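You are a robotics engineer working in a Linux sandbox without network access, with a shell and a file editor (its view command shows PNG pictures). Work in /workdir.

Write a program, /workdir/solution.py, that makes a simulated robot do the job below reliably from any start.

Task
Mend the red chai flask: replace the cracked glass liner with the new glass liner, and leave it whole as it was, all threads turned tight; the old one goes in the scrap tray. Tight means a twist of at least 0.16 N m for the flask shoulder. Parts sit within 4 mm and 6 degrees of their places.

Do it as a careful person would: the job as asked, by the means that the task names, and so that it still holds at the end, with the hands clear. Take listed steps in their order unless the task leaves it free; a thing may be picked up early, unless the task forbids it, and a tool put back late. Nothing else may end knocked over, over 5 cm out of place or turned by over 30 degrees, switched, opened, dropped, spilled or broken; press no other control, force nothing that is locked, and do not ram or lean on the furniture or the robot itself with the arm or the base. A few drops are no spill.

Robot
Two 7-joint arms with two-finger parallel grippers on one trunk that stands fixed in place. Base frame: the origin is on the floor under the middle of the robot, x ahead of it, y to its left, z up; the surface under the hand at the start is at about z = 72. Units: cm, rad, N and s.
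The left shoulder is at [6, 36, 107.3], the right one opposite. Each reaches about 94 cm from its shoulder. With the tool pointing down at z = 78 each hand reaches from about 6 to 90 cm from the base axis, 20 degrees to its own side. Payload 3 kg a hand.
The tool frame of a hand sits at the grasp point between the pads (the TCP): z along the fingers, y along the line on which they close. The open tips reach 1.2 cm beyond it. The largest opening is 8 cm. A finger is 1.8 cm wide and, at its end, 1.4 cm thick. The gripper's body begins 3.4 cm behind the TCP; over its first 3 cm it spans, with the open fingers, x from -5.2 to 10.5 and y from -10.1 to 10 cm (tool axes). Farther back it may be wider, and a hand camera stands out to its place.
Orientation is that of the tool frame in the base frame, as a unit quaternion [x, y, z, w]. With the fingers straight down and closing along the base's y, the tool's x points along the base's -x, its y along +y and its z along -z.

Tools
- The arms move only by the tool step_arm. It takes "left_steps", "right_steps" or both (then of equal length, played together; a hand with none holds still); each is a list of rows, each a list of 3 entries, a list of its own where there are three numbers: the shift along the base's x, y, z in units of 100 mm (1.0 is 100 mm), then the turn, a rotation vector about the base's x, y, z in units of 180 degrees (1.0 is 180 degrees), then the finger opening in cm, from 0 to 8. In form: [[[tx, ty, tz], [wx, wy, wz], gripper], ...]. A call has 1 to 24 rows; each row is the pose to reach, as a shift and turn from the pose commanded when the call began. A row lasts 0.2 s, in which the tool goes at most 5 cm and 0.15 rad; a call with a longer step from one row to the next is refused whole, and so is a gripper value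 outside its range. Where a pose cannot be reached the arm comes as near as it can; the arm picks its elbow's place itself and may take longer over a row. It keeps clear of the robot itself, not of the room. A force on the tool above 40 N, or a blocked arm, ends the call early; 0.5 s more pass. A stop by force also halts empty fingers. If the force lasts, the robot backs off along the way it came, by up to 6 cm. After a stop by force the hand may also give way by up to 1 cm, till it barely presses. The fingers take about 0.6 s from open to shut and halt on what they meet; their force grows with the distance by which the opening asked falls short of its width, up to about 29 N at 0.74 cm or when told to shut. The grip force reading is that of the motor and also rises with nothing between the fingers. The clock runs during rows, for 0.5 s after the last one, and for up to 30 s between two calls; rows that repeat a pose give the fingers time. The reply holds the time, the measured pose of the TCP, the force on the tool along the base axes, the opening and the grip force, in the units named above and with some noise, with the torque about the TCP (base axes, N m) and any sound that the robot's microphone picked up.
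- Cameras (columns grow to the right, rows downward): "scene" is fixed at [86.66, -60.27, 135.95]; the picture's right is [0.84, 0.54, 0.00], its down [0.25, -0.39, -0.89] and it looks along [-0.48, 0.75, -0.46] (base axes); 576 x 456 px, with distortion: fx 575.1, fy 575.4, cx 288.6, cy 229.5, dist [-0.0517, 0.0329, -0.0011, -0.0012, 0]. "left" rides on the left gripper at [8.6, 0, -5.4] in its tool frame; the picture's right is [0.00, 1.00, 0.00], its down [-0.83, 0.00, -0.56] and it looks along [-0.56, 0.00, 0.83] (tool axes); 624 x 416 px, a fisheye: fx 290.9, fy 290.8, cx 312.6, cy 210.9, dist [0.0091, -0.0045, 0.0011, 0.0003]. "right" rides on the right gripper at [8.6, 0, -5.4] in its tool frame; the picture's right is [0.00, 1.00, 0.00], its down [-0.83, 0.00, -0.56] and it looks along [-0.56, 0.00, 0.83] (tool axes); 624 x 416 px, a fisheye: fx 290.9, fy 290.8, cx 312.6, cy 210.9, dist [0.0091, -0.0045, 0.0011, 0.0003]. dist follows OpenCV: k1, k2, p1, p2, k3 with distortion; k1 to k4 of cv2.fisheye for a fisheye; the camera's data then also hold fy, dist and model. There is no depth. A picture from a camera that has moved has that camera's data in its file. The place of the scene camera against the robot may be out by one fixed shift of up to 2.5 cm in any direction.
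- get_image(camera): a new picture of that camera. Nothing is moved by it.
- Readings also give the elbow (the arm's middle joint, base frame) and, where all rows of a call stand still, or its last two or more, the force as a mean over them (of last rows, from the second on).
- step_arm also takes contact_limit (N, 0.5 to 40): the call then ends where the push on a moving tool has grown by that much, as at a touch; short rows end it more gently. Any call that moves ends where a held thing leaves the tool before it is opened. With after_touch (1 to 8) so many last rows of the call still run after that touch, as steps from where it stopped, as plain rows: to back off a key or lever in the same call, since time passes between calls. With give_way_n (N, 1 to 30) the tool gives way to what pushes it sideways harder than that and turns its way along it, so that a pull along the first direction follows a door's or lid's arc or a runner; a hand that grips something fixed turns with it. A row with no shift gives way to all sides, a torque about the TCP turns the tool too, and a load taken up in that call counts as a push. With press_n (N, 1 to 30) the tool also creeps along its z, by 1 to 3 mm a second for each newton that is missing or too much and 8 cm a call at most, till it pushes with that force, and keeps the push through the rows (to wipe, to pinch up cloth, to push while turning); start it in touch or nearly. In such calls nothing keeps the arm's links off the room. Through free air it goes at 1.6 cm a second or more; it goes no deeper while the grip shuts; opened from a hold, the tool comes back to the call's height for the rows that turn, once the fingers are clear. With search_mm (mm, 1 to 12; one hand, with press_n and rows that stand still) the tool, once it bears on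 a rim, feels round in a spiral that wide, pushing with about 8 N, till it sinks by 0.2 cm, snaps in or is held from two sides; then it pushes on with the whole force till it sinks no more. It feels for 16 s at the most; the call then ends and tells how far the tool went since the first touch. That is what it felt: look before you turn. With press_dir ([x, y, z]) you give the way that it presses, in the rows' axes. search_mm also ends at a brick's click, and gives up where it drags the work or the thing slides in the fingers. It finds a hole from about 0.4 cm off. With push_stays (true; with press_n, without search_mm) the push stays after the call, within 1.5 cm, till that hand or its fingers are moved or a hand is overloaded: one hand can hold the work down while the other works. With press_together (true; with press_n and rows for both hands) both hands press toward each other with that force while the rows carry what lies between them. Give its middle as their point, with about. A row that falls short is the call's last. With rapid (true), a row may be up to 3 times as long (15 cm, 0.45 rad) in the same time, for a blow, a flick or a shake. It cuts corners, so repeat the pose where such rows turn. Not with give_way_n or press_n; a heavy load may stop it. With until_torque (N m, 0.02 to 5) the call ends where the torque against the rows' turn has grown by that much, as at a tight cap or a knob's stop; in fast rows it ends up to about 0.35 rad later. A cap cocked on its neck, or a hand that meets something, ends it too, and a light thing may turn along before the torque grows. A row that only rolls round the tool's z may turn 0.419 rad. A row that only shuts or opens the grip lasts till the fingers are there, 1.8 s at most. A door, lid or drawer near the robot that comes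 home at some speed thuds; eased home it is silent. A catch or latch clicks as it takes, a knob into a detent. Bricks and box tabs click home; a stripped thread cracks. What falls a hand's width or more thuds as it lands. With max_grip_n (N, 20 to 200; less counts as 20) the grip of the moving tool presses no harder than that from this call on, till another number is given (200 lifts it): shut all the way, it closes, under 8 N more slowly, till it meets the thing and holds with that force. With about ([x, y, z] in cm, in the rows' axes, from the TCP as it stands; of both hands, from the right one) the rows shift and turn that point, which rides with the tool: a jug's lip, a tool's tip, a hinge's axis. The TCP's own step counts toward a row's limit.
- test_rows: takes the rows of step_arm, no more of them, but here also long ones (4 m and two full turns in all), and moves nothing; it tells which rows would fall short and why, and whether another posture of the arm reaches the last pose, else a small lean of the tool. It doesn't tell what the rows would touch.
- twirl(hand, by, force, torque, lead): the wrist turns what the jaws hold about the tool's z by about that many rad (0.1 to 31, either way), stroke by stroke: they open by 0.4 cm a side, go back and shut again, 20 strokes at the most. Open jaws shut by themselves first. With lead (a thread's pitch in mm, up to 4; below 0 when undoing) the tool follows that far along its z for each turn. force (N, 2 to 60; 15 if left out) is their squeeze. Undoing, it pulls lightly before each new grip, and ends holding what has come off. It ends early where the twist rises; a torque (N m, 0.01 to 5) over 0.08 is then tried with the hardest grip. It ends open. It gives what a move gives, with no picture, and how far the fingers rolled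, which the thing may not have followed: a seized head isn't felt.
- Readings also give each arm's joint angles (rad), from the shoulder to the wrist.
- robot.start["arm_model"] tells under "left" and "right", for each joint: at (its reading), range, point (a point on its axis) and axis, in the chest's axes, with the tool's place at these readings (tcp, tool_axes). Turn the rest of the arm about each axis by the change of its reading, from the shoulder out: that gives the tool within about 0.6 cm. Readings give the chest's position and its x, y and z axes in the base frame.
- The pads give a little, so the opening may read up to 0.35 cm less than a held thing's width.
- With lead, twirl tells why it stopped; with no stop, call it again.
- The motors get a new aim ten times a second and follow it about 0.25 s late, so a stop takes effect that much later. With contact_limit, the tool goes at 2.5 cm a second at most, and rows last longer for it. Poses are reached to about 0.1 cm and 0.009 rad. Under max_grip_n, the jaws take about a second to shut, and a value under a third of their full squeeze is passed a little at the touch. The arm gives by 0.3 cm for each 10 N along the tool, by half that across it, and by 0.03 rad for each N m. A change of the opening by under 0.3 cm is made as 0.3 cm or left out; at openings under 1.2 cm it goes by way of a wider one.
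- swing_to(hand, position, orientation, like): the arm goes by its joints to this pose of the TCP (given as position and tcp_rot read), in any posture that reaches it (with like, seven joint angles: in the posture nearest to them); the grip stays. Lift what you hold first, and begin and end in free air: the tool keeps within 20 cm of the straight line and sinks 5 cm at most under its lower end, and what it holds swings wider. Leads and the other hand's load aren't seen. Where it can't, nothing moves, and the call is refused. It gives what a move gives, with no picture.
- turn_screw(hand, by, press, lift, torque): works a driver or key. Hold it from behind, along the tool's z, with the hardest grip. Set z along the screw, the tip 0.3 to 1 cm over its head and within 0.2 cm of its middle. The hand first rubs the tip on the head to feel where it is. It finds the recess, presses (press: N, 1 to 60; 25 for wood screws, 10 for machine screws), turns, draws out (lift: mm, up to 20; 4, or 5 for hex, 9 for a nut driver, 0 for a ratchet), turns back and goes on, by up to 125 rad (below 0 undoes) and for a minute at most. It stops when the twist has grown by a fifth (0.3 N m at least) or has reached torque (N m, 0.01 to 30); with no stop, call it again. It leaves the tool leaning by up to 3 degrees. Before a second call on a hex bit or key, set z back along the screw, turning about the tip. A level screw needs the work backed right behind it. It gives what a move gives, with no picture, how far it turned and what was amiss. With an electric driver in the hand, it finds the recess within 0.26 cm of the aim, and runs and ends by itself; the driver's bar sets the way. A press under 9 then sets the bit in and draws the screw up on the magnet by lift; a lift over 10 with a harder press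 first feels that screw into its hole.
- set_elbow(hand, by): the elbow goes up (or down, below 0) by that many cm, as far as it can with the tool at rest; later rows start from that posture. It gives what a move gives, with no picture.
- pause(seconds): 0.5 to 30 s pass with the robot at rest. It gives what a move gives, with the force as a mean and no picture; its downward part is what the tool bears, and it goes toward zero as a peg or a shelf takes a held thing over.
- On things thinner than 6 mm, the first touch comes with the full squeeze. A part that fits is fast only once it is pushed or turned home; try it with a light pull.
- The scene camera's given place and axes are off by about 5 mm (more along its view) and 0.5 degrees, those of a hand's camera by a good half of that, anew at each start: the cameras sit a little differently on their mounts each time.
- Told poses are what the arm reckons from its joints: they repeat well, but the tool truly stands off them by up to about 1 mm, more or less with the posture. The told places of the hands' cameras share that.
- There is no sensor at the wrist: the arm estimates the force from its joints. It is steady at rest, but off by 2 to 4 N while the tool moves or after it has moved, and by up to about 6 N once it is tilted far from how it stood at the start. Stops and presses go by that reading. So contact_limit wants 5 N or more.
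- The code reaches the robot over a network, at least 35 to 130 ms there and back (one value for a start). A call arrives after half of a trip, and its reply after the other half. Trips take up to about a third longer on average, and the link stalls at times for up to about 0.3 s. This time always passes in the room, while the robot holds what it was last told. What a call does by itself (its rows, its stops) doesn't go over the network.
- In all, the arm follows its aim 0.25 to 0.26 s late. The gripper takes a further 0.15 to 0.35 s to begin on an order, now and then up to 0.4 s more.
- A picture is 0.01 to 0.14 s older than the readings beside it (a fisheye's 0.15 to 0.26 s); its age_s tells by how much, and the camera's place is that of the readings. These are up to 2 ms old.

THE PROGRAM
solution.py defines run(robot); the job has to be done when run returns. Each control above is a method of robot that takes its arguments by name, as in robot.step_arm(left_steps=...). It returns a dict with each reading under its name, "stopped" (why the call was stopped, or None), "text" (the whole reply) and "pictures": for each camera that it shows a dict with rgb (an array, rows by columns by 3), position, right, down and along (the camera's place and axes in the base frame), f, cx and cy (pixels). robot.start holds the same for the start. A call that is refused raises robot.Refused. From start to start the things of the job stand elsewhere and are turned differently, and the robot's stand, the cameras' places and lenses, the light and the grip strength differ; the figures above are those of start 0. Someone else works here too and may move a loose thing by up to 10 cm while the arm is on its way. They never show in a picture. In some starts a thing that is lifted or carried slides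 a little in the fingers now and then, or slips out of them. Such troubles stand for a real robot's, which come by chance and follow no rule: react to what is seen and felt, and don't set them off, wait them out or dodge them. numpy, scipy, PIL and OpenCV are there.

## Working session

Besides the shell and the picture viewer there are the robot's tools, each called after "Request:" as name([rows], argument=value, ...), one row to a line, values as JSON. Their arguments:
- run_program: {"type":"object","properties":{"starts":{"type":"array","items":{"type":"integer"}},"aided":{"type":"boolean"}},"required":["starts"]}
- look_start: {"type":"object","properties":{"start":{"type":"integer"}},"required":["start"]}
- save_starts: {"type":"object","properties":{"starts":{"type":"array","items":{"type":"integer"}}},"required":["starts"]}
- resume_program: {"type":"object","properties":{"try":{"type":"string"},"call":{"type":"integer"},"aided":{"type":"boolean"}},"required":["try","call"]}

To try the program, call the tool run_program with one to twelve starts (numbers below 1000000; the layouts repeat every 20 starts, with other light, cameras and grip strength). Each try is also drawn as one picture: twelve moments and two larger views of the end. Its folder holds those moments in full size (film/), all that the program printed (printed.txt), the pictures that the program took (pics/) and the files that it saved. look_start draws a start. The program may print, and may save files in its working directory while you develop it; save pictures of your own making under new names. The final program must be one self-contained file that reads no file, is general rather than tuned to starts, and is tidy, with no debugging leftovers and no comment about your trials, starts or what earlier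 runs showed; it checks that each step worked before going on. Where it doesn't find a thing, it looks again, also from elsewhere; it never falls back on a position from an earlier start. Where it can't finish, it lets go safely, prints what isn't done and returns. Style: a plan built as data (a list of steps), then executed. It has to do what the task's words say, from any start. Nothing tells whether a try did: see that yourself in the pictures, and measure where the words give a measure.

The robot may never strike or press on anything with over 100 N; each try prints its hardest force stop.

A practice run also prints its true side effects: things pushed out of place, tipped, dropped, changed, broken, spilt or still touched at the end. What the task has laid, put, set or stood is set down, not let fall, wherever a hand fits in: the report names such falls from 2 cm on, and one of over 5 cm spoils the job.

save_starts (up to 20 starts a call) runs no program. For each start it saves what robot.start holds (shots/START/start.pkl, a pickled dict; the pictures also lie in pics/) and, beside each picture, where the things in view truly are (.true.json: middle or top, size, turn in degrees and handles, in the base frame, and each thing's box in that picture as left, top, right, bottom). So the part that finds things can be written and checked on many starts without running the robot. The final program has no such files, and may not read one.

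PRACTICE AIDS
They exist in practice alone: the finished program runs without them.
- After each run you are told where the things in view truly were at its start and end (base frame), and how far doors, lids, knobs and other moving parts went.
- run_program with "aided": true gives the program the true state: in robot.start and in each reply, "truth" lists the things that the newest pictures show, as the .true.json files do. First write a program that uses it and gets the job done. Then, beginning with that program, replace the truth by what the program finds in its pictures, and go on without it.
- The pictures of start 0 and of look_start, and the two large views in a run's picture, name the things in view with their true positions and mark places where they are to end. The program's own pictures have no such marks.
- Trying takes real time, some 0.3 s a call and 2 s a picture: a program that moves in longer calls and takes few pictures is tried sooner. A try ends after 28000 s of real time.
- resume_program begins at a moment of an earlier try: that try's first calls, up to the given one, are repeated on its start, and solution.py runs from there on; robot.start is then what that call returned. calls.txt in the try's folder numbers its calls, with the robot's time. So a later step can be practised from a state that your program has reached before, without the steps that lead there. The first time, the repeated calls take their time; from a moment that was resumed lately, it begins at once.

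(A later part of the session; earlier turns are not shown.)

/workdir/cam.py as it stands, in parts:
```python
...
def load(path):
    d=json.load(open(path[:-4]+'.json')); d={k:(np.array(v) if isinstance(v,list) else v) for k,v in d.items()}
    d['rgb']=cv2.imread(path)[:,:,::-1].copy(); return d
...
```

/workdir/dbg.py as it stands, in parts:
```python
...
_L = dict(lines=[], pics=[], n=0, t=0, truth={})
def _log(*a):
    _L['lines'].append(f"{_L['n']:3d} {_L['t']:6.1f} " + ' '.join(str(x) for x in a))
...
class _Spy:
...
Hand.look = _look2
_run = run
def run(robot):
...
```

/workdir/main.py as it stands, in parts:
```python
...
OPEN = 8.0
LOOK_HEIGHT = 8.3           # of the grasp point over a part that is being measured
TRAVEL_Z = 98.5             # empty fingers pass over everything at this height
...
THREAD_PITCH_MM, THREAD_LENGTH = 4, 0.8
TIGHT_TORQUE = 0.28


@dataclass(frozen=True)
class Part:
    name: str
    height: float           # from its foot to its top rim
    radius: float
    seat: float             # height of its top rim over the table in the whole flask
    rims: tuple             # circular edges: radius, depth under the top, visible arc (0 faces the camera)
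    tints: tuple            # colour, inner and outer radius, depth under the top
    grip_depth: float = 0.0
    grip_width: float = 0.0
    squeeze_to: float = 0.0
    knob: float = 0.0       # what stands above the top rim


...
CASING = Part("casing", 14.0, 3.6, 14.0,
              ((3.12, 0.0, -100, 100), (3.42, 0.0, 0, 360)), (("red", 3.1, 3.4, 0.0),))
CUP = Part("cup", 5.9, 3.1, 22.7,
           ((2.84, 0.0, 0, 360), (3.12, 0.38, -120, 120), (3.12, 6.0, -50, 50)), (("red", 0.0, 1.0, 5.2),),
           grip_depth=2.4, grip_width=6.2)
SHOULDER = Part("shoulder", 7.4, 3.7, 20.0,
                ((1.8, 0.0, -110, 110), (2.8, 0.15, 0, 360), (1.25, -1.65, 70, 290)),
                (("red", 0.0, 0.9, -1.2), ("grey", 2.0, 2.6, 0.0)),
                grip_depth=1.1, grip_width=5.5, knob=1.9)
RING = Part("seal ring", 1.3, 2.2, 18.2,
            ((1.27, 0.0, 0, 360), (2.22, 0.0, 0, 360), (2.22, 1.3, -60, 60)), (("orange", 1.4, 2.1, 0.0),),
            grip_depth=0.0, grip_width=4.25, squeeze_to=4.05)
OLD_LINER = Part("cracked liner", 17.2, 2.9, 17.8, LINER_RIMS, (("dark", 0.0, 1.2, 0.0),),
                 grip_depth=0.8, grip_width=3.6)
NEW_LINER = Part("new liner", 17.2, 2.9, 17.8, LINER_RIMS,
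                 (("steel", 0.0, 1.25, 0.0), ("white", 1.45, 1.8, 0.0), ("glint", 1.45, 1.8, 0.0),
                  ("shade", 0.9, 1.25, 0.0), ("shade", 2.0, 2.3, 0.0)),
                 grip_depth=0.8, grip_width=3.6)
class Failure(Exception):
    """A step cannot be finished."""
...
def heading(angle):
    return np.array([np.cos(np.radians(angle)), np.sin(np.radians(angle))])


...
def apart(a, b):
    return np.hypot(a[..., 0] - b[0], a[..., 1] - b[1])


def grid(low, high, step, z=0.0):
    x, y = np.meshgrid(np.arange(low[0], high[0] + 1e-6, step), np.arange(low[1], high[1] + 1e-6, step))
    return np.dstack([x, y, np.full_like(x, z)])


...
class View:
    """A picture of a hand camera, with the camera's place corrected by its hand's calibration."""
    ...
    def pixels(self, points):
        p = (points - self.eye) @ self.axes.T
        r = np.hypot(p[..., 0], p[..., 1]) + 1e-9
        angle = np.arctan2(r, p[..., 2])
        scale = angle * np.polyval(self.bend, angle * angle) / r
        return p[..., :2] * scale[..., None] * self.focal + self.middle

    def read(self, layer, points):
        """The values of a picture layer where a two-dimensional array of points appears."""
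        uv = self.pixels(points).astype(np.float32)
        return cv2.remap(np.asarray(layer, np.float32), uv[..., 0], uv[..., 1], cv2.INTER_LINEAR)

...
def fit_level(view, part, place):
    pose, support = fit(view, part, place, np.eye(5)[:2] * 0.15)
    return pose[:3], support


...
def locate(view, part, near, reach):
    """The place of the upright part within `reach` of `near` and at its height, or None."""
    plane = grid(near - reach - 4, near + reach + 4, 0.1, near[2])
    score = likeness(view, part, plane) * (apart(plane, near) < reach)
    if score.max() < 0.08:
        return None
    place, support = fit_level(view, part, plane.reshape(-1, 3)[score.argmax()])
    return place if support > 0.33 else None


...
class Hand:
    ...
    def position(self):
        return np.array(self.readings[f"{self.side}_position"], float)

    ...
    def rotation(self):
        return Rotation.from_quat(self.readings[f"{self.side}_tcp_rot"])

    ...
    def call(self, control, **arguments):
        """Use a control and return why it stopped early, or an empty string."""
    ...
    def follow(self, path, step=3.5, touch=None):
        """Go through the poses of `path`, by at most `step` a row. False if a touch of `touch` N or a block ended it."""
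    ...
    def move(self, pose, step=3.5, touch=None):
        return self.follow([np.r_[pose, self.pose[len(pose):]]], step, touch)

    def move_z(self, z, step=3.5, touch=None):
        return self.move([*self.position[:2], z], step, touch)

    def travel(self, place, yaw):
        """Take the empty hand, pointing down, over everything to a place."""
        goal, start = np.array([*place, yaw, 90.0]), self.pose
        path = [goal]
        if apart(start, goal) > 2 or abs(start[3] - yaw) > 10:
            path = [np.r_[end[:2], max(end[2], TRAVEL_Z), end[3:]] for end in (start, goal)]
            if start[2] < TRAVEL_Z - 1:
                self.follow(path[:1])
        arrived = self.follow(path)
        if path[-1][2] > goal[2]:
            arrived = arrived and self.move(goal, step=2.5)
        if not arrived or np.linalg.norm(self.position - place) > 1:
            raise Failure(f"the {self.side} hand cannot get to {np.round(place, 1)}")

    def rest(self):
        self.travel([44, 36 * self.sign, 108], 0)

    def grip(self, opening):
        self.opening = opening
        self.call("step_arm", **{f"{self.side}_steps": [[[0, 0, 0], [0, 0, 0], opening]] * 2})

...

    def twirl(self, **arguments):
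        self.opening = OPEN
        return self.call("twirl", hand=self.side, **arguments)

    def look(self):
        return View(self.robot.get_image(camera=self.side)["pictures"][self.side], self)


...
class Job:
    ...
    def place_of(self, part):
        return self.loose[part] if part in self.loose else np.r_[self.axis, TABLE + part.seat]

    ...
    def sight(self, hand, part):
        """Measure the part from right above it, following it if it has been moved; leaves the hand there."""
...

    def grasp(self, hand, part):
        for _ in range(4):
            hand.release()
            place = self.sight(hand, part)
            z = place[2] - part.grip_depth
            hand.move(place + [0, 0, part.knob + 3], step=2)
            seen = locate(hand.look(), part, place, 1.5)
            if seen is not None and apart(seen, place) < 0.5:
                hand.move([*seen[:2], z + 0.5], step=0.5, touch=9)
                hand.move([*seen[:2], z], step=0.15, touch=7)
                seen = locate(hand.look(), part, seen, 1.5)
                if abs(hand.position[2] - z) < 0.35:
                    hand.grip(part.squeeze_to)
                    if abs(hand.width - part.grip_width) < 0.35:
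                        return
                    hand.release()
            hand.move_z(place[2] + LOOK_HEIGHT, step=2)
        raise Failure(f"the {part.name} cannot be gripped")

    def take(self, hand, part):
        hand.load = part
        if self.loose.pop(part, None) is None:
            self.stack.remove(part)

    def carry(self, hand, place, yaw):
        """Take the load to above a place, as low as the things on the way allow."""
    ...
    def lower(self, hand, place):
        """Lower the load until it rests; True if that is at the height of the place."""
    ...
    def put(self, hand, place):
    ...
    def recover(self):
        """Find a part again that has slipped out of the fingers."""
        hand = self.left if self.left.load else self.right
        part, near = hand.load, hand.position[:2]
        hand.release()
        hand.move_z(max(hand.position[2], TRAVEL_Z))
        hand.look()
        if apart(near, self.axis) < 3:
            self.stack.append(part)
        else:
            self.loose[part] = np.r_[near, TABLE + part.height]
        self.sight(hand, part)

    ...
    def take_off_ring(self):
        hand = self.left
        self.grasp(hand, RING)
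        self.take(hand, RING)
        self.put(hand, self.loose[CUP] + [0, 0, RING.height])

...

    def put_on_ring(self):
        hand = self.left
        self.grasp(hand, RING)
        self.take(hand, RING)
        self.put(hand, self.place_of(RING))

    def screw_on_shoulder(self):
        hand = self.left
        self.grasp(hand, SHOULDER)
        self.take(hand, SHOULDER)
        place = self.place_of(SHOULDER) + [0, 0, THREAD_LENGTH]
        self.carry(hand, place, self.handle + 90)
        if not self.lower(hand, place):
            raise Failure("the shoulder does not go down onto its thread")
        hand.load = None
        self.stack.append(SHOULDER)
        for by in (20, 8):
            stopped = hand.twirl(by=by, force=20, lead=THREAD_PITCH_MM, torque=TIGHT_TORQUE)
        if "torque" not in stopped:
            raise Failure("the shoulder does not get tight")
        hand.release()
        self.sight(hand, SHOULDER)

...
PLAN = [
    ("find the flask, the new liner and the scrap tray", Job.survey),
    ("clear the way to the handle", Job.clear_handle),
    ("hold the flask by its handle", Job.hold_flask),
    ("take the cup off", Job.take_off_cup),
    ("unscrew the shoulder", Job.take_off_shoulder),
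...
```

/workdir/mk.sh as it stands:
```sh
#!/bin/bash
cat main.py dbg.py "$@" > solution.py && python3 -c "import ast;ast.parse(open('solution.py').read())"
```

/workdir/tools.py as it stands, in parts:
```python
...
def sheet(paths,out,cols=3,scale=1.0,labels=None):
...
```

View /workdir/tmp/a.png

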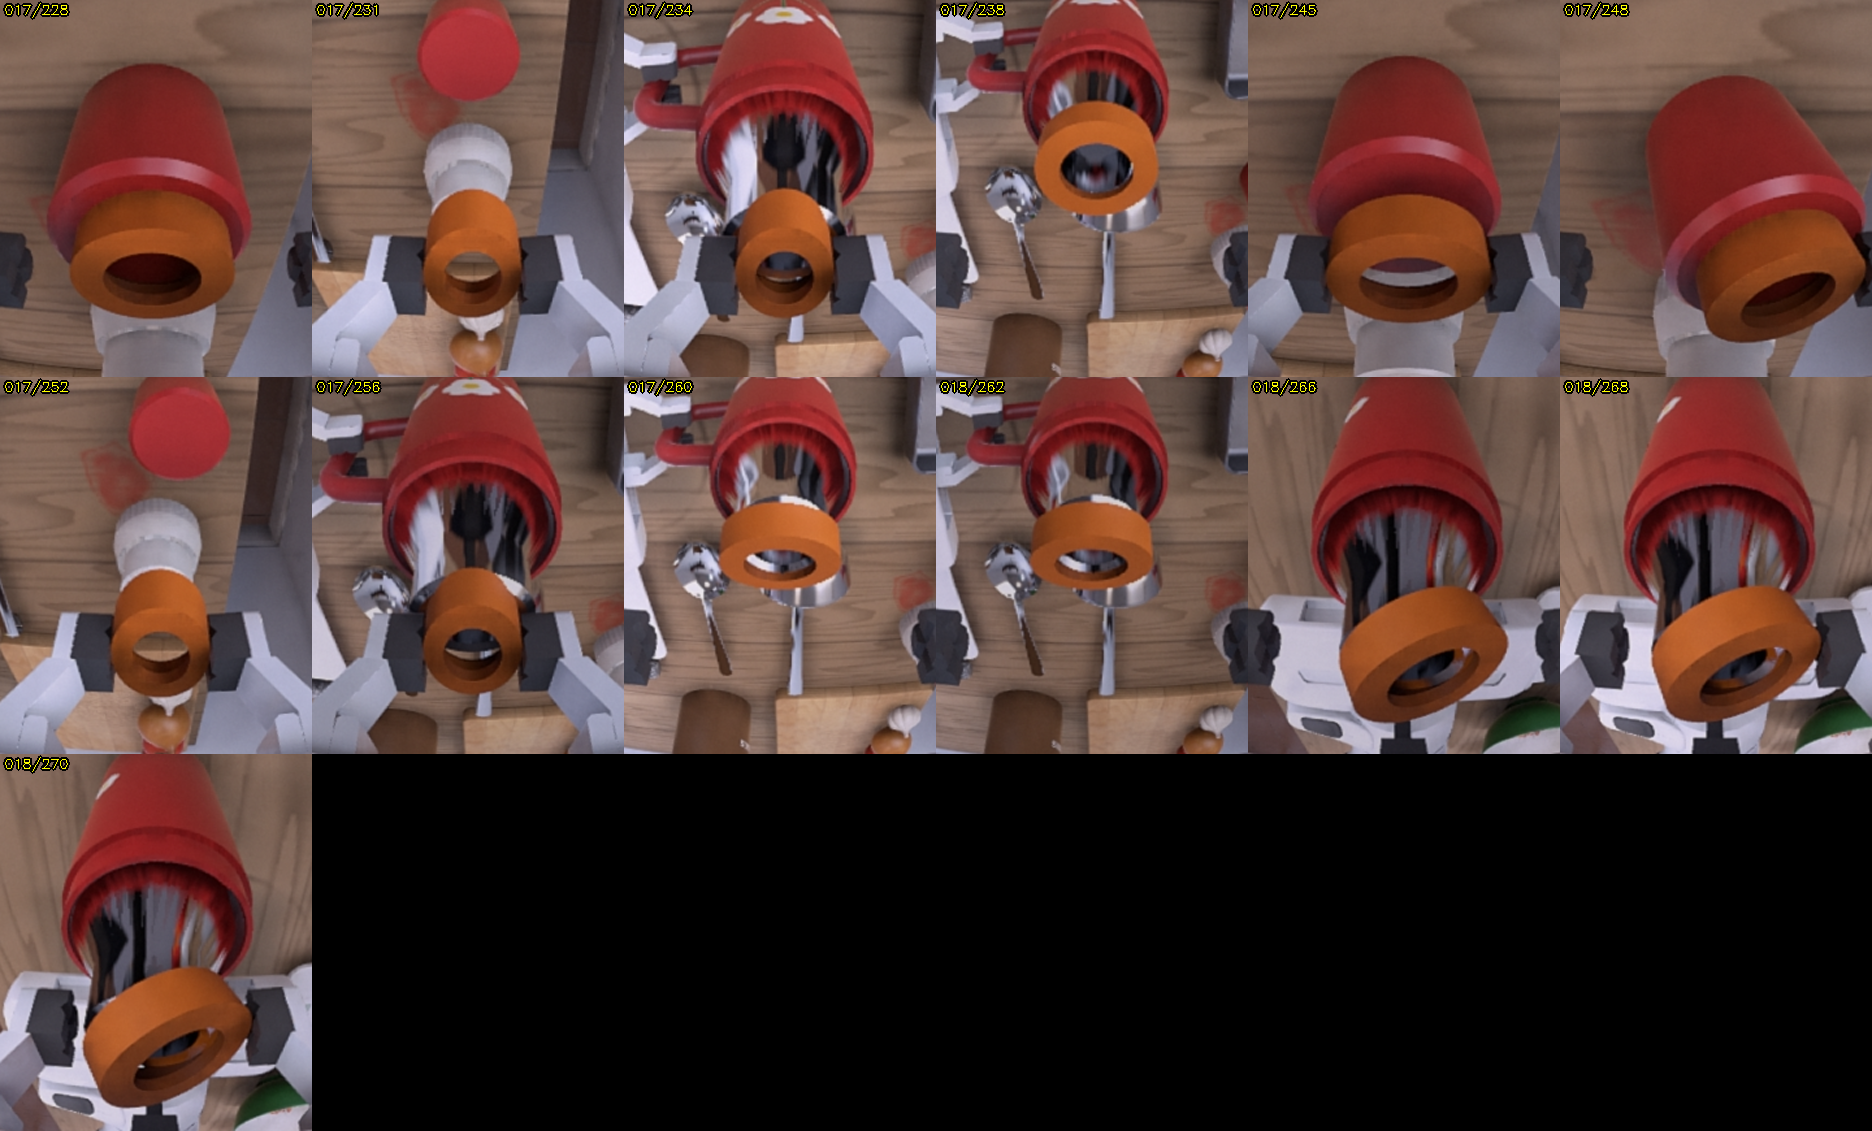

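```bash
cd /workdir && python3 - <<'EOF'
s=open('main.py').read()
def rep(a,b):
    global s
    assert s.count(a)==1,(s.count(a),a)
    s=s.replace(a,b)
def between(a,b,new):
    global s
    i=s.index(a);j=s.index(b,i);s=s[:i]+new+s[j:]
rep("    squeeze_to: float = 0.0\n","")
rep("grip_depth=0.0, grip_width=4.25, squeeze_to=4.05","grip_depth=-0.15, grip_width=4.4")
rep("TIGHT_TORQUE = 0.28\n","TIGHT_TORQUE = 0.28\nRING_PINCH, RING_SQUASH = 4.0, 2.5     # finger openings for the rubber ring on a neck and off it\n")
between("    def travel(self","    def rest(",'''    def settle(self, place):
        """Correct the hand's place until it is right to a fraction of a millimetre."""
        for _ in range(6):
            if apart(self.position, place) < 0.035 and abs(self.position[2] - place[2]) < 0.1:
                return
            self.move(place)

    def travel(self, place, yaw):
        """Take the empty hand, pointing down, over everything to a place."""
        goal, start = np.array([*place, yaw, 90.0]), self.pose
        path = [goal]
        if apart(start, goal) > 2 or abs(start[3] - yaw) > 10:
            path = [np.r_[end[:2], max(end[2], TRAVEL_Z), end[3:]] for end in (start, goal)] + path
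        for pose in path:
            if np.abs((pose - self.pose) / [1, 1, 1, 10, 10]).max() > 0.25 and not self.follow([pose]):
                break
        if np.linalg.norm(self.position - place) > 1:
            raise Failure(f"the {self.side} hand cannot get to {np.round(place, 1)}")

''')
between("    def grip(self","    def twirl(",'''    def grip(self, *openings):
        self.opening = openings[-1]
        self.call("step_arm", **{f"{self.side}_steps": [[[0, 0, 0], [0, 0, 0], w] for w in (*openings, self.opening)]})

    def release(self):
        self.load = None
        if self.width < OPEN - 0.3:
            self.grip(OPEN)

''')
between("    def grasp(self","    def take(self",'''    def grasp(self, hand, part, squeeze_to=0.0):
        for _ in range(4):
            hand.release()
            place = self.sight(hand, part)
            grip = place - [0, 0, part.grip_depth]
            hand.move(place + [0, 0, part.knob + 3], step=2)
            seen = locate(hand.look(), part, place, 1.5)
            if seen is not None and apart(seen, place) < 0.5:
                hand.move(grip + [0, 0, 0.6], step=0.5, touch=9)
                hand.move(grip, step=0.2, touch=7)
                if abs(hand.position[2] - grip[2]) < 0.35:
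                    self.miss = place[:2] - hand.position[:2]
                    hand.grip(part.grip_width + 0.8, part.grip_width + 0.4, part.grip_width, squeeze_to)
                    if hand.width > max(squeeze_to + 0.03, 1.5) and hand.width < part.grip_width + 0.35:
                        return
                    hand.release()
            hand.move_z(place[2] + LOOK_HEIGHT, step=2)
        raise Failure(f"the {part.name} cannot be gripped")

''')
rep('''        hand.release()
        if apart(place, self.axis) < 2:
            self.stack.append(part)
        else:
            self.loose[part] = place
        return self.sight(hand, part)
''','''        if part is RING:
            hand.move_z(hand.position[2] + 0.15)
        let_go_at, sideways = hand.position, hand.rotation.apply([0, 1, 0])
        hand.release()
        if apart(place, self.axis) < 2:
            self.stack.append(part)
        else:
            self.loose[part] = place
        error = (self.sight(hand, part) - let_go_at)[:2] @ sideways[:2]
        if abs(error) < 0.3:
            hand.camera_shift[0] -= 0.4 * error
''')
rep('''        self.grasp(hand, RING)
        self.take(hand, RING)
        self.put(hand, self.loose[CUP]''','''        self.grasp(hand, RING, RING_PINCH)
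        self.take(hand, RING)
        self.put(hand, self.loose[CUP]''')
between("    def put_on_ring(self","    def screw_on_shoulder(",'''    def put_on_ring(self, nudge=(0, 0), lift=0.15):
        hand = self.left
        neck = self.sight(hand, NEW_LINER)
        self.grasp(hand, RING, RING_SQUASH)
        self.take(hand, RING)
        along, yaw = self.miss @ heading(hand.pose[3]), self.handle + 90
        place = np.r_[neck[:2] + nudge - along * heading(yaw), neck[2] + RING.height]
        self.carry(hand, place, yaw)
        self.lower(hand, place)
        hand.settle(np.r_[place[:2], hand.position[2] + lift])
        hand.look()
        hand.release()
        self.stack.append(RING)
        hand.move_z(self.place_of(RING)[2] + LOOK_HEIGHT)
        seen = locate(hand.look(), RING, self.place_of(RING), 1.5)

''')
rep('''        hand = self.left
        self.grasp(hand, SHOULDER)
        self.take(hand, SHOULDER)
        place =''','''        hand = self.left
        self.sight(hand, CASING)
        self.grasp(hand, SHOULDER)
        self.take(hand, SHOULDER)
        place =''')
open('main.py','w').write(s)

s=open('dbg.py').read()
i=s.index('_run = run')
s=s[:i]+'''_RESUME = None
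_STATES = []
_PARTS = {p.name: p for p in (CASING, CUP, SHOULDER, RING, OLD_LINER, NEW_LINER)}
def _save(job, name):
    d = {k: v for k, v in vars(job).items() if k not in ('left', 'right', 'stack', 'loose')}
    _STATES.append(dict(step=name, n=_L['n'], d=d, stack=[p.name for p in job.stack], loose={p.name: v for p, v in job.loose.items()},
                        hands={h.side: (h.camera_shift.copy(), h.opening) for h in (job.left, job.right)}))
def _load(job, st):
    vars(job).update(st['d']); job.stack = [_PARTS[n] for n in st['stack']]; job.loose = {_PARTS[n]: v for n, v in st['loose'].items()}
    for h in (job.left, job.right): h.camera_shift, h.opening = st['hands'][h.side]
    _L['n'] = st['n']
def _wrap(name, step):
    def f(job, *a):
        if _L.get('state'): _load(job, _L.pop('state'))
        _save(job, name); _log('=====', name); step(job, *a)
    return f
_run = run
def run(robot):
    import time; t0 = time.time()
    if _RESUME:
        st = [x for x in _pk.load(open(_RESUME[0] + '/states.pkl', 'rb')) if x['n'] == _RESUME[1]][-1]
        _L['state'] = st
        if len(_RESUME) == 2: PLAN[:] = PLAN[[p[0] for p in PLAN].index(st['step']):]
    PLAN[:] = [(p[0], _wrap(p[0], p[1]), *p[2:]) for p in PLAN]
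    try:
        _run(_Spy(robot))
    except Exception:
        _tb.print_exc(file=_sys.stdout)
    finally:
        _log('real time', round(time.time() - t0), 'cpu', round(time.process_time()))
        open('log.txt', 'w').write('\\n'.join(_L['lines']) + '\\n')
        _pk.dump(_L['pics'], open('pics.pkl', 'wb')); _pk.dump(_STATES, open('states.pkl', 'wb'))
'''
s=s.replace("    plane = grid(near - reach - 4, near + reach + 4, 0.1, near[2])\n","")
open('dbg.py','w').write(s)
EOF
cat > lg.sh <<'EOF'
#!/bin/bash
# lg.sh RUN FROM TO : compact log
awk -v a=${2:-0} -v b=${3:-9999} '$1>=a && $1<=b' runs/$1*/log.txt | sed -e 's/insert_new_liner/ins/;s/take_off_/off_/;s/clear_handle/clr/;s/hold_flask/hold/;s/scrap_old_liner/scrap/;s/put_on_ring/ring/;s/screw_on_shoulder/screw/;s/push_on_cup/cup/' -e "s/{'contact_limit': \([0-9]*\)}/L\1/;s/stopped in row \([0-9]*\) ([a-z]* hand): /r\1 /;s/the force on the tool changed.*/touch/" | tr -s ' ' | cut -c1-${4:-170}
EOF
chmod +x lg.sh; ./mk.sh; df -h /workdir | tail -1
```

```text
/dev/vda        252G  1.8G   80G   3% /
```

Request:
run_program(starts=[34], aided=true)

```text
start 34: the program ran to its end; ended at 74 s after 44 calls; force stops 0; side effects: none; picture: runs/019_start34/film.png
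truly, at the start (base frame, cm): new glass liner middle [59.2, -19.6, 80.6], turned -51.0 degrees; flask shoulder middle [54.5, 3.0, 88.3], turned -90.0 degrees; red flask cup middle [54.5, 3.0, 91.8], turned -90.0 degrees; scrap top [56.5, 19.2, 72.4], turned -80.0 degrees; scrap tray middle [56.5, 19.2, 73.7], turned -80.0 degrees; flask casing middle [54.5, 1.0, 79.0], turned -90.0 degrees
truly, at the end (base frame, cm): new glass liner middle [59.2, -19.6, 80.6], turned -51.0 degrees; flask shoulder middle [54.5, 3.0, 88.3], turned -90.0 degrees; red flask cup middle [54.5, 3.0, 91.8], turned -90.0 degrees; scrap top [56.5, 19.2, 72.4], turned -80.0 degrees; kitchen scale tare button middle [68.9, -26.0, 73.9], slid to -0.0 (shut 0.0, open 0.2); flask casing middle [54.5, 1.0, 79.0], turned -90.0 degrees; kitchen scale middle [77.5, -20.5, 72.9], turned -90.0 degrees; serving spoon middle [81.0, -5.0, 73.1], turned 180.0 degrees; groundnut bowl middle [72.5, -40.0, 75.4], turned 180.0 degrees; ladle middle [81.0, 5.0, 76.4], turned 180.0 degrees; scrap tray middle [56.5, 19.2, 73.7], turned -80.0 degrees; pestle middle [92.5, -22.0, 73.9], turned -85.0 degrees; mortar middle [87.5, -42.5, 76.5], turned 180.0 degrees; milk jug middle [71.5, -56.5, 77.0], turned -80.0 degrees
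truly, parts that move: kitchen scale tare button slides from 0 (shut) to 2 (open) mm: -0 at the start, -0 to -0 on the way, -0 at the end
Stopped, as the new liner cannot be gripped. Not done: clear the way to the handle; hold the flask by its handle; take the cup off; unscrew the shoulder; take the seal ring off; put the cracked liner in the scrap tray; let go of the handle; put the new liner in; hold the flask again; put the seal ring back; screw the shoulder on tight; push the cup on; let go of the flask; take the hands away.
```

```bash
cd /workdir; ls runs | tail -1; d=$(ls runs | tail -1); grep -n "=====" runs/$d/log.txt | cut -d: -f2; n=$(grep "seal ring back" runs/$d/log.txt | head -1 | awk '{print $1}'); ./lg.sh $d ${n:-0}
```

```text
019_start34
  0    0.0 ===== find the flask, the new liner and the scrap tray
 24   49.9 ===== clear the way to the handle
 0 0.0 ===== find the flask, the new liner and the scrap tray
 1 2.0 survey l [35.99 22.03 110.05] w 8.0 0.1 F [-2 1 0] 
 3 5.7 survey l [52.00 25.04 109.94] w 8.0 0.1 F [-1 1 -0] 
 5 9.2 survey l [44.00 35.93 108.00] w 8.0 0.1 F [2 1 -2] 
 6 10.8 survey r [35.93 -22.02 109.94] w 8.0 0.1 F [-0 -2 1] 
 8 14.4 survey r [52.05 -24.96 110.05] w 8.0 0.0 F [-1 0 2] 
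 10 17.9 survey r [44.01 -36.02 107.96] w 8.0 0.0 F [2 -0 1] 
 11 21.0 survey/calibrate r [54.02 0.52 103.02] w 8.0 0.0 F [-1 -2 -1] 
 12 21.0 locate cup [54.42 2.76 94.70] err [-0.08 -0.24 0.00] sup 0.70
 13 24.8 survey/calibrate r [54.42 2.71 103.00] w 8.0 0.0 F [0 -2 0] 
 14 24.8 locate cup [54.74 2.85 94.70] err [0.24 -0.15 0.00] sup 0.68
 15 28.6 survey/calibrate r [54.67 2.88 102.98] w 8.0 0.1 F [0 -1 1] 
 16 28.6 locate cup [54.62 3.23 94.70] err [0.12 0.23 0.00] sup 0.89
 17 33.9 survey r [44.04 -35.94 108.01] w 8.0 0.0 F [2 -1 1] 
 18 36.9 survey/calibrate l [54.50 2.95 103.04] w 8.0 0.1 F [0 1 -1] 
 19 36.9 locate cup [54.49 3.04 94.70] err [-0.01 0.04 0.00] sup 0.78
 20 40.7 survey/calibrate l [54.50 3.07 103.00] w 8.0 0.1 F [0 -3 0] 
 21 40.7 locate cup [54.60 2.92 94.70] err [0.10 -0.08 0.00] sup 0.81
 22 44.6 survey/calibrate l [54.66 2.93 102.97] w 8.0 0.0 F [-0 1 -3] 
 23 44.6 locate cup [54.48 2.83 94.70] err [-0.02 -0.17 0.00] sup 0.84
 24 49.9 survey l [43.90 36.06 108.02] w 8.0 0.0 F [1 -1 -2] 
 24 49.9 ===== clear the way to the handle
 25 57.9 clr/sight r [59.19 -19.86 98.48] w 8.0 0.0 F [0 -0 1] 
 26 58.9 clr/sight r [59.18 -19.91 97.45] w 8.0 0.2 F [-0 -0 3] 
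 27 58.9 locate new liner [59.19 -19.64 89.20] err [-0.01 -0.04 0.00] sup 0.65
 28 60.2 clr/grasp/sight r [59.23 -19.59 97.63] w 8.0 0.0 F [0 -0 1] 
 29 60.2 locate new liner [59.17 -19.67 89.20] err [-0.03 -0.07 0.00] sup 0.65
 30 62.0 clr/grasp r [59.10 -19.67 92.13] w 8.0 0.1 F [0 -2 1] 
 31 62.0 locate new liner None err None sup 0.00
 32 63.6 clr/grasp r [59.17 -19.76 97.50] w 8.0 0.0 F [1 -0 -0] 
 33 63.6 locate new liner [59.17 -19.67 89.20] err [-0.03 -0.07 0.00] sup 0.64
 34 65.4 clr/grasp r [59.15 -19.59 92.19] w 8.0 0.0 F [1 -1 3] 
 35 65.4 locate new liner None err None sup 0.00
 36 67.0 clr/grasp r [59.14 -19.59 97.49] w 8.0 0.1 F [1 -2 -1] 
 37 67.0 locate new liner [59.19 -19.65 89.20] err [-0.01 -0.05 0.00] sup 0.66
 38 68.7 clr/grasp r [59.20 -19.63 92.20] w 8.0 0.0 F [2 -2 2] 
 39 68.7 locate new liner None err None sup 0.00
 40 70.3 clr/grasp r [59.22 -19.65 97.54] w 8.0 0.0 F [1 -1 -1] 
 41 70.3 locate new liner [59.17 -19.63 89.20] err [-0.03 -0.03 0.00] sup 0.66
 42 72.0 clr/grasp r [59.13 -19.58 92.22] w 8.0 0.2 F [1 -2 2] 
 43 72.0 locate new liner None err None sup 0.00
 44 73.6 clr/grasp r [59.12 -19.62 97.53] w 8.0 0.1 F [1 -1 0] 
 44 73.6 real time 66 cpu 10
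```

```bash
cd /workdir && cat > rd.py <<'EOF'
import pickle,glob,types,numpy as np,cv2
from main import *
NAMES = {"casing": "flask casing", "cup": "red flask cup", "shoulder": "flask shoulder", "seal ring": "seal ring","cracked liner": "cracked glass liner", "new liner": "new glass liner"}
PARTS = {p.name: p for p in (CASING, CUP, SHOULDER, RING, OLD_LINER, NEW_LINER)}
def load(pat):
    out=[]
    for d in sorted(glob.glob('runs/'+pat+'*')):
        try: P=pickle.load(open(d+'/pics.pkl','rb'))
        except FileNotFoundError: continue
        F=sorted(glob.glob(d+'/pics/*.png'),key=lambda f:int(f.split('/')[-1].split('_')[0]))[-len(P):]
        for e,f in zip(P,F):
            assert f.endswith(e['hand']+'.png'),(f,e['n'])
            e['file']=f;e['run']=d[5:];out.append(e)
    return out
def view(e):
    return View({**e['pic'],'rgb':cv2.imread(e['file'])[:,:,::-1]},types.SimpleNamespace(camera_shift=e['shift']))
def truth(e,name):
    for t in e['truth']:
        if t['name']==NAMES.get(name,name): return t
def top(e,name):
    t=truth(e,name)
    if t is None: return None
    c=np.array(t['centre'],float);c[2]=t['foot_top_z'][1]
    if name=='casing': c[:2]-=2*heading(t['yaw'])
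    if name=='shoulder' or name=='seal ring' or 1: return c
def draw(e,part,pose,im=None,col=(0,255,0)):
    v=view(e);im=cv2.imread(e['file']) if im is None else im
    pose=np.pad(pose,(0,5-len(pose)));ax=np.r_[pose[3:],1];ax/=np.linalg.norm(ax)
    t=v.eye-pose[:3];t-=ax*(t@ax);t/=np.linalg.norm(t)
    for r,d,a,b in part.rims:
        for an in np.radians(np.arange(a,b,10)):
            u=v.pixels(pose[:3]-d*ax+r*(np.cos(an)*t+np.sin(an)*np.cross(ax,t)));cv2.circle(im,(int(round(u[0])),int(round(u[1]))),0,col,1)
    return im
EOF
python3 - <<'EOF'
from rd import *;from tools import *
ims=[]
for e in load('019')+load('015'):
    if e['tag'].endswith('grasp'):
        p=PARTS[e['part']];v=view(e);q,s=fit_level(v,p,e['near'])
        fs=[fit_level(v,p,e['near']+np.r_[d,0])[1] for d in([1.5,0],[-1.5,0],[0,1.5],[3,3],[-4,0],[0,-5])]
        print(e['run'],e['n'],p.name,round(e['pos'][2]-e['near'][2],1),np.round(q-e['near'],2),'%.2f'%s,np.round(fs,2))
        if p is NEW_LINER: ims.append(draw(e,p,q)[100:380,190:440])
sheet(ims,'tmp/a.png',4,1.5)
EOF
```

```text
019_start34 31 new liner 2.9 [0.1  0.02 0.  ] 0.69 [0.26 0.24 0.27 0.11 0.16 0.09]
019_start34 35 new liner 3.0 [0.13 0.01 0.  ] 0.73 [0.28 0.25 0.27 0.08 0.16 0.09]
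019_start34 39 new liner 3.0 [ 0.06 -0.03  0.  ] 0.66 [0.28 0.18 0.66 0.08 0.13 0.09]
019_start34 43 new liner 3.0 [ 0.13 -0.01  0.  ] 0.72 [0.27 0.25 0.72 0.11 0.17 0.09]
015_start33 32 new liner 3.0 [0.09 0.07 0.  ] 0.59 [0.27 0.59 0.59 0.1  0.16 0.14]
015_start33 35 new liner -0.9 [-0.04 -0.02  0.  ] 0.59 [0.59 0.26 0.11 0.05 0.08 0.14]
015_start33 62 cup 3.0 [0.07 0.03 0.  ] 0.90 [0.05 0.18 0.9  0.14 0.21 0.06]
015_start33 65 cup -2.4 [ 0.05 -0.    0.  ] 0.44 [0.21 0.11 0.44 0.07 0.11 0.12]
015_start33 82 shoulder 4.9 [0.1  0.01 0.  ] 0.83 [0.14 0.17 0.83 0.07 0.17 0.07]
015_start33 85 shoulder -1.2 [0.04 0.07 0.  ] 0.64 [0.08 0.14 0.63 0.1  0.14 0.14]
015_start33 104 seal ring 3.0 [0.01 0.01 0.  ] 0.73 [0.23 0.15 0.14 0.16 0.15 0.06]
015_start33 107 seal ring 0.0 [0.03 0.06 0.  ] 0.66 [0.16 0.11 0.16 0.18 0.02 0.06]
015_start33 126 cracked liner 3.0 [0.01 0.01 0.  ] 0.93 [0.27 0.93 0.28 0.16 0.23 0.04]
015_start33 129 cracked liner -0.8 [0.17 0.   0.  ] 1.02 [0.33 0.12 1.02 0.22 0.29 0.14]
015_start33 154 new liner 2.9 [0.11 0.02 0.  ] 0.57 [0.31 0.22 0.31 0.16 0.17 0.07]
015_start33 157 new liner -0.8 [ 0.1  -0.01  0.  ] 0.55 [ 0.55 -0.02  0.26  0.17  0.05  0.03]
015_start33 190 seal ring 3.0 [0.11 0.07 0.  ] 0.75 [0.23 0.19 0.18 0.08 0.11 0.08]
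015_start33 193 seal ring 0.1 [-0.05 -0.04  0.  ] 0.70 [0.21 0.27 0.17 0.06 0.7  0.12]
```

View /workdir/tmp/a.png

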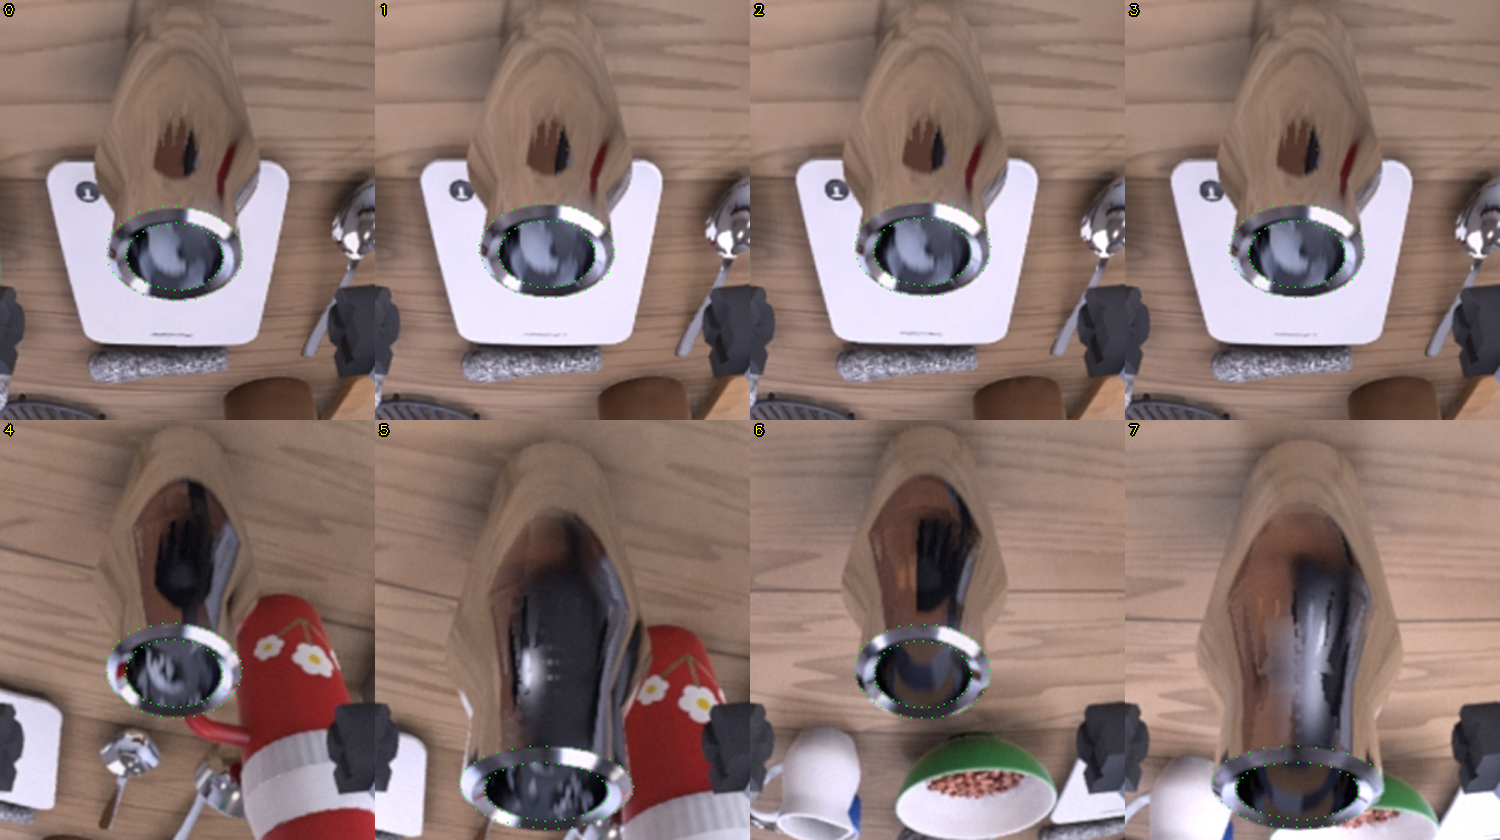

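```bash
cd /workdir && python3 - <<'EOF'
s=open('main.py').read()
a='''            seen = locate(hand.look(), part, place, 1.5)
            if seen is not None and apart(seen, place) < 0.5:
'''
b='''            seen, support = fit_level(hand.look(), part, place)
            if support > 0.37 and apart(seen, place) < 0.5:
'''
assert a in s
open('main.py','w').write(s.replace(a,b))
EOF
./mk.sh
```

```text
(no output)
```

Request:
run_program(starts=[34], aided=true)

```text
start 34: the program ran to its end; ended at 585 s after 237 calls; force stops 1, the hardest at 46 N; side effects: none; picture: runs/020_start34/film.png
truly, at the start (base frame, cm): new glass liner middle [59.2, -19.6, 80.6], turned -51.0 degrees; flask shoulder middle [54.5, 3.0, 88.3], turned -90.0 degrees; red flask cup middle [54.5, 3.0, 91.8], turned -90.0 degrees; scrap top [56.5, 19.2, 72.4], turned -80.0 degrees; scrap tray middle [56.5, 19.2, 73.7], turned -80.0 degrees; flask casing middle [54.5, 1.0, 79.0], turned -90.0 degrees
truly, at the end (base frame, cm): flask shoulder middle [54.6, 2.8, 88.3], turned -95.0 degrees; red flask cup middle [54.6, 2.8, 91.8], turned -92.0 degrees; cracked glass liner middle [56.2, 19.0, 81.0], turned -90.0 degrees; scrap top [56.5, 19.2, 72.4], turned -80.0 degrees; scrap tray middle [56.5, 19.2, 73.7], turned -80.0 degrees; kitchen scale tare button middle [68.9, -26.0, 73.9], slid to -0.0 (shut 0.0, open 0.2); groundnut bowl middle [72.5, -40.0, 75.4], turned 180.0 degrees
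truly, parts that move: kitchen scale tare button slides from 0 (shut) to 2 (open) mm: -0 at the start, -0 to -0 on the way, -0 at the end; left table drawer slides from 0 (shut) to 320 (open) mm: 0 at the start, 0 to 0 on the way, 0 at the end
The flask is mended.
```

```bash
cd /workdir; d=$(ls runs | tail -1); echo $d; grep "=====\|40 N\|heard" runs/$d/log.txt | cut -c1-150; n=$(grep "seal ring back" runs/$d/log.txt | head -1 | awk '{print $1}'); ./lg.sh $d ${n:-200}
```

```text
020_start34
  0    0.0 ===== find the flask, the new liner and the scrap tray
 24   49.8 ===== clear the way to the handle
 42   88.0 ===== hold the flask by its handle
 53  115.7 ===== take the cup off
 60  127.5 take_off_cup l  [54.46 2.89 94.31] w 6.17 39.4 F [0 1 -1]   ['heard: pop']
 69  148.8 ===== unscrew the shoulder
 90  251.3 ===== take the seal ring off
108  283.8 ===== put the cracked liner in the scrap tray
128  319.4 ===== let go of the handle
134  332.7 ===== put the new liner in
160  378.9 ===== hold the flask again
170  403.4 ===== put the seal ring back
191  432.1 ===== screw the shoulder on tight
213  536.8 ===== push the cup on
226  564.7 push_on_cup l  [54.57 2.72 92.32] w 6.2 39.2 F [-6 4 22] {'contact_limit': 30}  ['heard: snap']
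231  569.2 ===== let go of the flask
236  582.3 ===== take the hands away
170 403.4 locate new liner [54.42 2.89 89.80] err [-0.08 -0.01 -0.00] sup 0.79
170 403.4 ===== put the seal ring back
171 403.4 locate new liner [54.42 2.89 89.80] err [-0.08 -0.01 0.00] sup 0.78
172 404.9 ring/grasp/sight l [54.36 2.88 98.48] w 7.97 0.1 F [1 1 -2] 
173 406.5 ring/grasp/sight l [41.38 6.40 98.51] w 7.97 0.1 F [1 -1 -3] 
174 408.1 ring/grasp/sight l [41.38 6.35 87.50] w 7.97 0.2 F [0 2 -0] 
175 408.1 locate seal ring [41.41 6.43 79.20] err [-0.09 -0.07 -0.00] sup 0.86
176 409.9 ring/grasp l [41.40 6.42 82.21] w 7.97 0.1 F [1 2 0] 
178 411.9 ring/grasp l [41.45 6.47 80.02] w 7.97 0.0 F [-1 0 -0] L9 
179 413.5 ring/grasp l [41.40 6.41 79.28] w 7.97 0.2 F [1 1 -1] L7 
180 416.1 ring/grasp l [41.40 6.40 79.29] w 2.57 7.2 F [1 1 -1] 
181 419.6 ring/carry l [41.36 6.41 92.24] w 2.57 7.5 F [2 0 -4] 
182 421.8 ring/carry l [54.45 2.88 92.25] w 2.57 6.7 F [-2 1 -2] 
183 421.8 T seal ring [41.5, 6.5, 78.6] -> [54.5, 2.9, 91.5] yaw -91.0 tilt 0
184 423.0 ring/lower l [54.44 2.88 92.25] w 2.57 7.3 F [-2 1 -2] L10 
185 426.9 ring/lower l [54.42 2.91 91.18] w 2.57 8.1 F [0 1 -0] L7 STOP r16 touch
186 427.9 ring l [54.34 2.84 91.34] w 2.57 7.4 F [0 2 -2] 
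187 428.9 ring l [54.43 2.91 91.32] w 2.57 7.6 F [0 2 -2] 
188 428.9 T seal ring [54.5, 2.9, 91.5] -> [54.5, 2.9, 90.6] yaw -91.0 tilt 0
189 430.7 ring l [54.43 2.91 91.32] w 8.0 0.0 F [0 2 -2] 
190 432.1 ring l [54.42 2.93 98.50] w 8.0 0.1 F [1 1 -4] 
191 432.1 T seal ring [54.5, 2.9, 90.6] -> [54.6, 2.8, 89.6] yaw -88.0 tilt 0
191 432.1 locate seal ring [54.42 2.81 90.20] err [-0.18 0.01 -0.00] sup 0.71
191 432.1 ===== screw the shoulder on tight
192 433.6 screw/sight l [54.38 2.87 94.26] w 8.0 0.0 F [0 0 -1] 
193 433.6 locate casing [54.41 2.86 86.00] err [-0.02 -0.04 0.00] sup 0.49
194 435.1 screw/grasp/sight l [54.40 2.89 98.52] w 8.0 0.1 F [1 2 -3] 
195 440.3 screw/grasp/sight l [80.59 21.43 98.44] w 8.0 0.0 F [-1 0 -3] 
196 441.9 screw/grasp/sight l [80.72 21.42 87.74] w 8.0 0.0 F [2 -0 -0] 
197 441.9 locate shoulder [80.58 21.45 79.40] err [0.08 -0.05 -0.00] sup 1.03
198 443.5 screw/grasp l [80.48 21.40 84.35] w 8.0 0.0 F [1 -1 -0] 
200 446.7 screw/grasp l [80.63 21.52 78.91] w 8.0 0.0 F [-1 1 0] L9 
201 448.3 screw/grasp l [80.58 21.37 78.27] w 8.0 0.0 F [-1 2 -0] L7 
202 450.3 screw/grasp l [80.58 21.36 78.28] w 5.49 38.9 F [-2 2 -0] 
203 455.1 screw/carry l [80.56 21.44 97.54] w 5.49 39.2 F [0 2 -2] 
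204 460.4 screw/carry l [54.40 2.81 97.50] w 5.49 39.3 F [2 1 -2] 
205 460.4 T flask stopper [80.5, 21.5, 79.6] -> [54.5, 2.8, 98.8] yaw -93.0 tilt 0
205 460.4 T flask shoulder [80.5, 21.5, 75.7] -> [54.5, 2.8, 94.9] yaw -93.0 tilt 0
206 463.3 screw/lower l [54.50 2.86 92.66] w 5.49 39.1 F [0 1 -1] L10 
207 467.0 screw/lower l [54.43 2.85 91.69] w 5.49 38.6 F [-0 0 0] L7 STOP r15 touch
208 516.6 screw l twirl [54.35 2.83 91.03] w 6.97 0.0 F [0 2 -2] {'by': 20, 'force': 20, 'lead': 4, 'torque': 0.28} STOP the twist at the wrist rose to the torque asked f
209 529.4 screw l twirl [54.42 2.84 91.00] w 6.94 0.1 F [-0 2 -2] {'by': 8, 'force': 20, 'lead': 4, 'torque': 0.28} STOP the twist at the wrist rose to the torque asked f
210 530.8 screw l [54.42 2.84 91.00] w 8.0 0.0 F [-0 2 -2] 
211 532.2 screw/sight l [54.40 2.82 98.51] w 8.0 0.1 F [2 0 -3] 
212 536.8 screw/sight l [54.45 2.93 100.29] w 8.0 0.0 F [1 2 -3] 
213 536.8 T flask stopper [54.5, 2.8, 98.8] -> [54.5, 2.8, 92.3] yaw -95.0 tilt 0
213 536.8 T flask shoulder [54.5, 2.8, 94.9] -> [54.5, 2.8, 88.3] yaw -94.0 tilt 0
213 536.8 locate shoulder [54.46 2.74 92.00] err [-0.04 -0.06 0.00] sup 0.80
213 536.8 ===== push the cup on
214 538.7 cup/grasp/sight l [41.50 6.45 98.46] w 8.0 0.1 F [0 2 -1] 
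215 540.3 cup/grasp/sight l [41.40 6.46 86.22] w 8.0 0.0 F [0 0 -1] 
216 540.3 locate cup [41.50 6.41 77.90] err [-0.10 -0.09 -0.00] sup 0.88
217 542.0 cup/grasp l [41.48 6.42 80.89] w 8.0 0.1 F [2 0 0] 
219 545.0 cup/grasp l [41.58 6.37 76.14] w 8.0 0.0 F [-0 1 1] L9 
220 546.6 cup/grasp l [41.47 6.37 75.51] w 8.0 0.1 F [1 1 0] L7 
221 548.6 cup/grasp l [41.46 6.37 75.51] w 6.2 39.3 F [1 1 0] 
222 554.0 cup/carry l [41.44 6.41 98.43] w 6.2 38.9 F [-0 1 -4] 
223 556.4 cup/carry l [54.55 2.71 98.32] w 6.2 39.2 F [0 -1 -1] 
224 556.4 T red flask cup [41.5, 6.5, 74.9] -> [54.6, 2.8, 97.8] yaw -92.0 tilt 0
225 559.3 cup l [54.39 2.74 93.87] w 6.2 38.9 F [0 0 -0] L10 
226 564.7 cup l [54.57 2.72 92.32] w 6.2 39.2 F [-6 4 22] L30 ['heard: snap']
227 565.9 cup l [54.56 2.74 92.31] w 6.2 38.8 F [-0 2 -1] L30 STOP r1 the force on the tool passed its limit at 46 N (the readings 
228 565.9 T red flask cup [54.6, 2.8, 97.8] -> [54.6, 2.7, 91.8] yaw -92.0 tilt 0
229 567.4 cup l [54.64 2.68 92.23] w 8.0 0.0 F [1 2 -2] 
230 569.2 cup/sight l [54.41 2.74 103.10] w 8.0 0.0 F [2 2 -4] 
231 569.2 locate cup [54.58 2.69 94.70] err [-0.02 -0.11 0.00] sup 0.81
231 569.2 ===== let go of the flask
232 572.5 let_go l [44.02 36.02 107.97] w 8.0 0.1 F [-0 0 -3] 
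233 573.9 let_go r [54.34 -3.95 79.28] w 4.03 0.0 F [-0 1 1] 
234 575.5 let_go r [54.34 -8.95 79.23] w 4.03 0.1 F [-1 2 2] 
235 580.9 let_go r [54.21 -8.91 102.74] w 4.03 0.1 F [4 -1 1] 
236 582.3 let_go r [54.28 -8.95 103.05] w 4.03 0.0 F [2 -1 1] 
236 582.3 ===== take the hands away
237 585.1 finish r [44.00 -36.06 107.97] w 4.03 0.0 F [2 -1 1] 
237 585.1 real time 865 cpu 19
```

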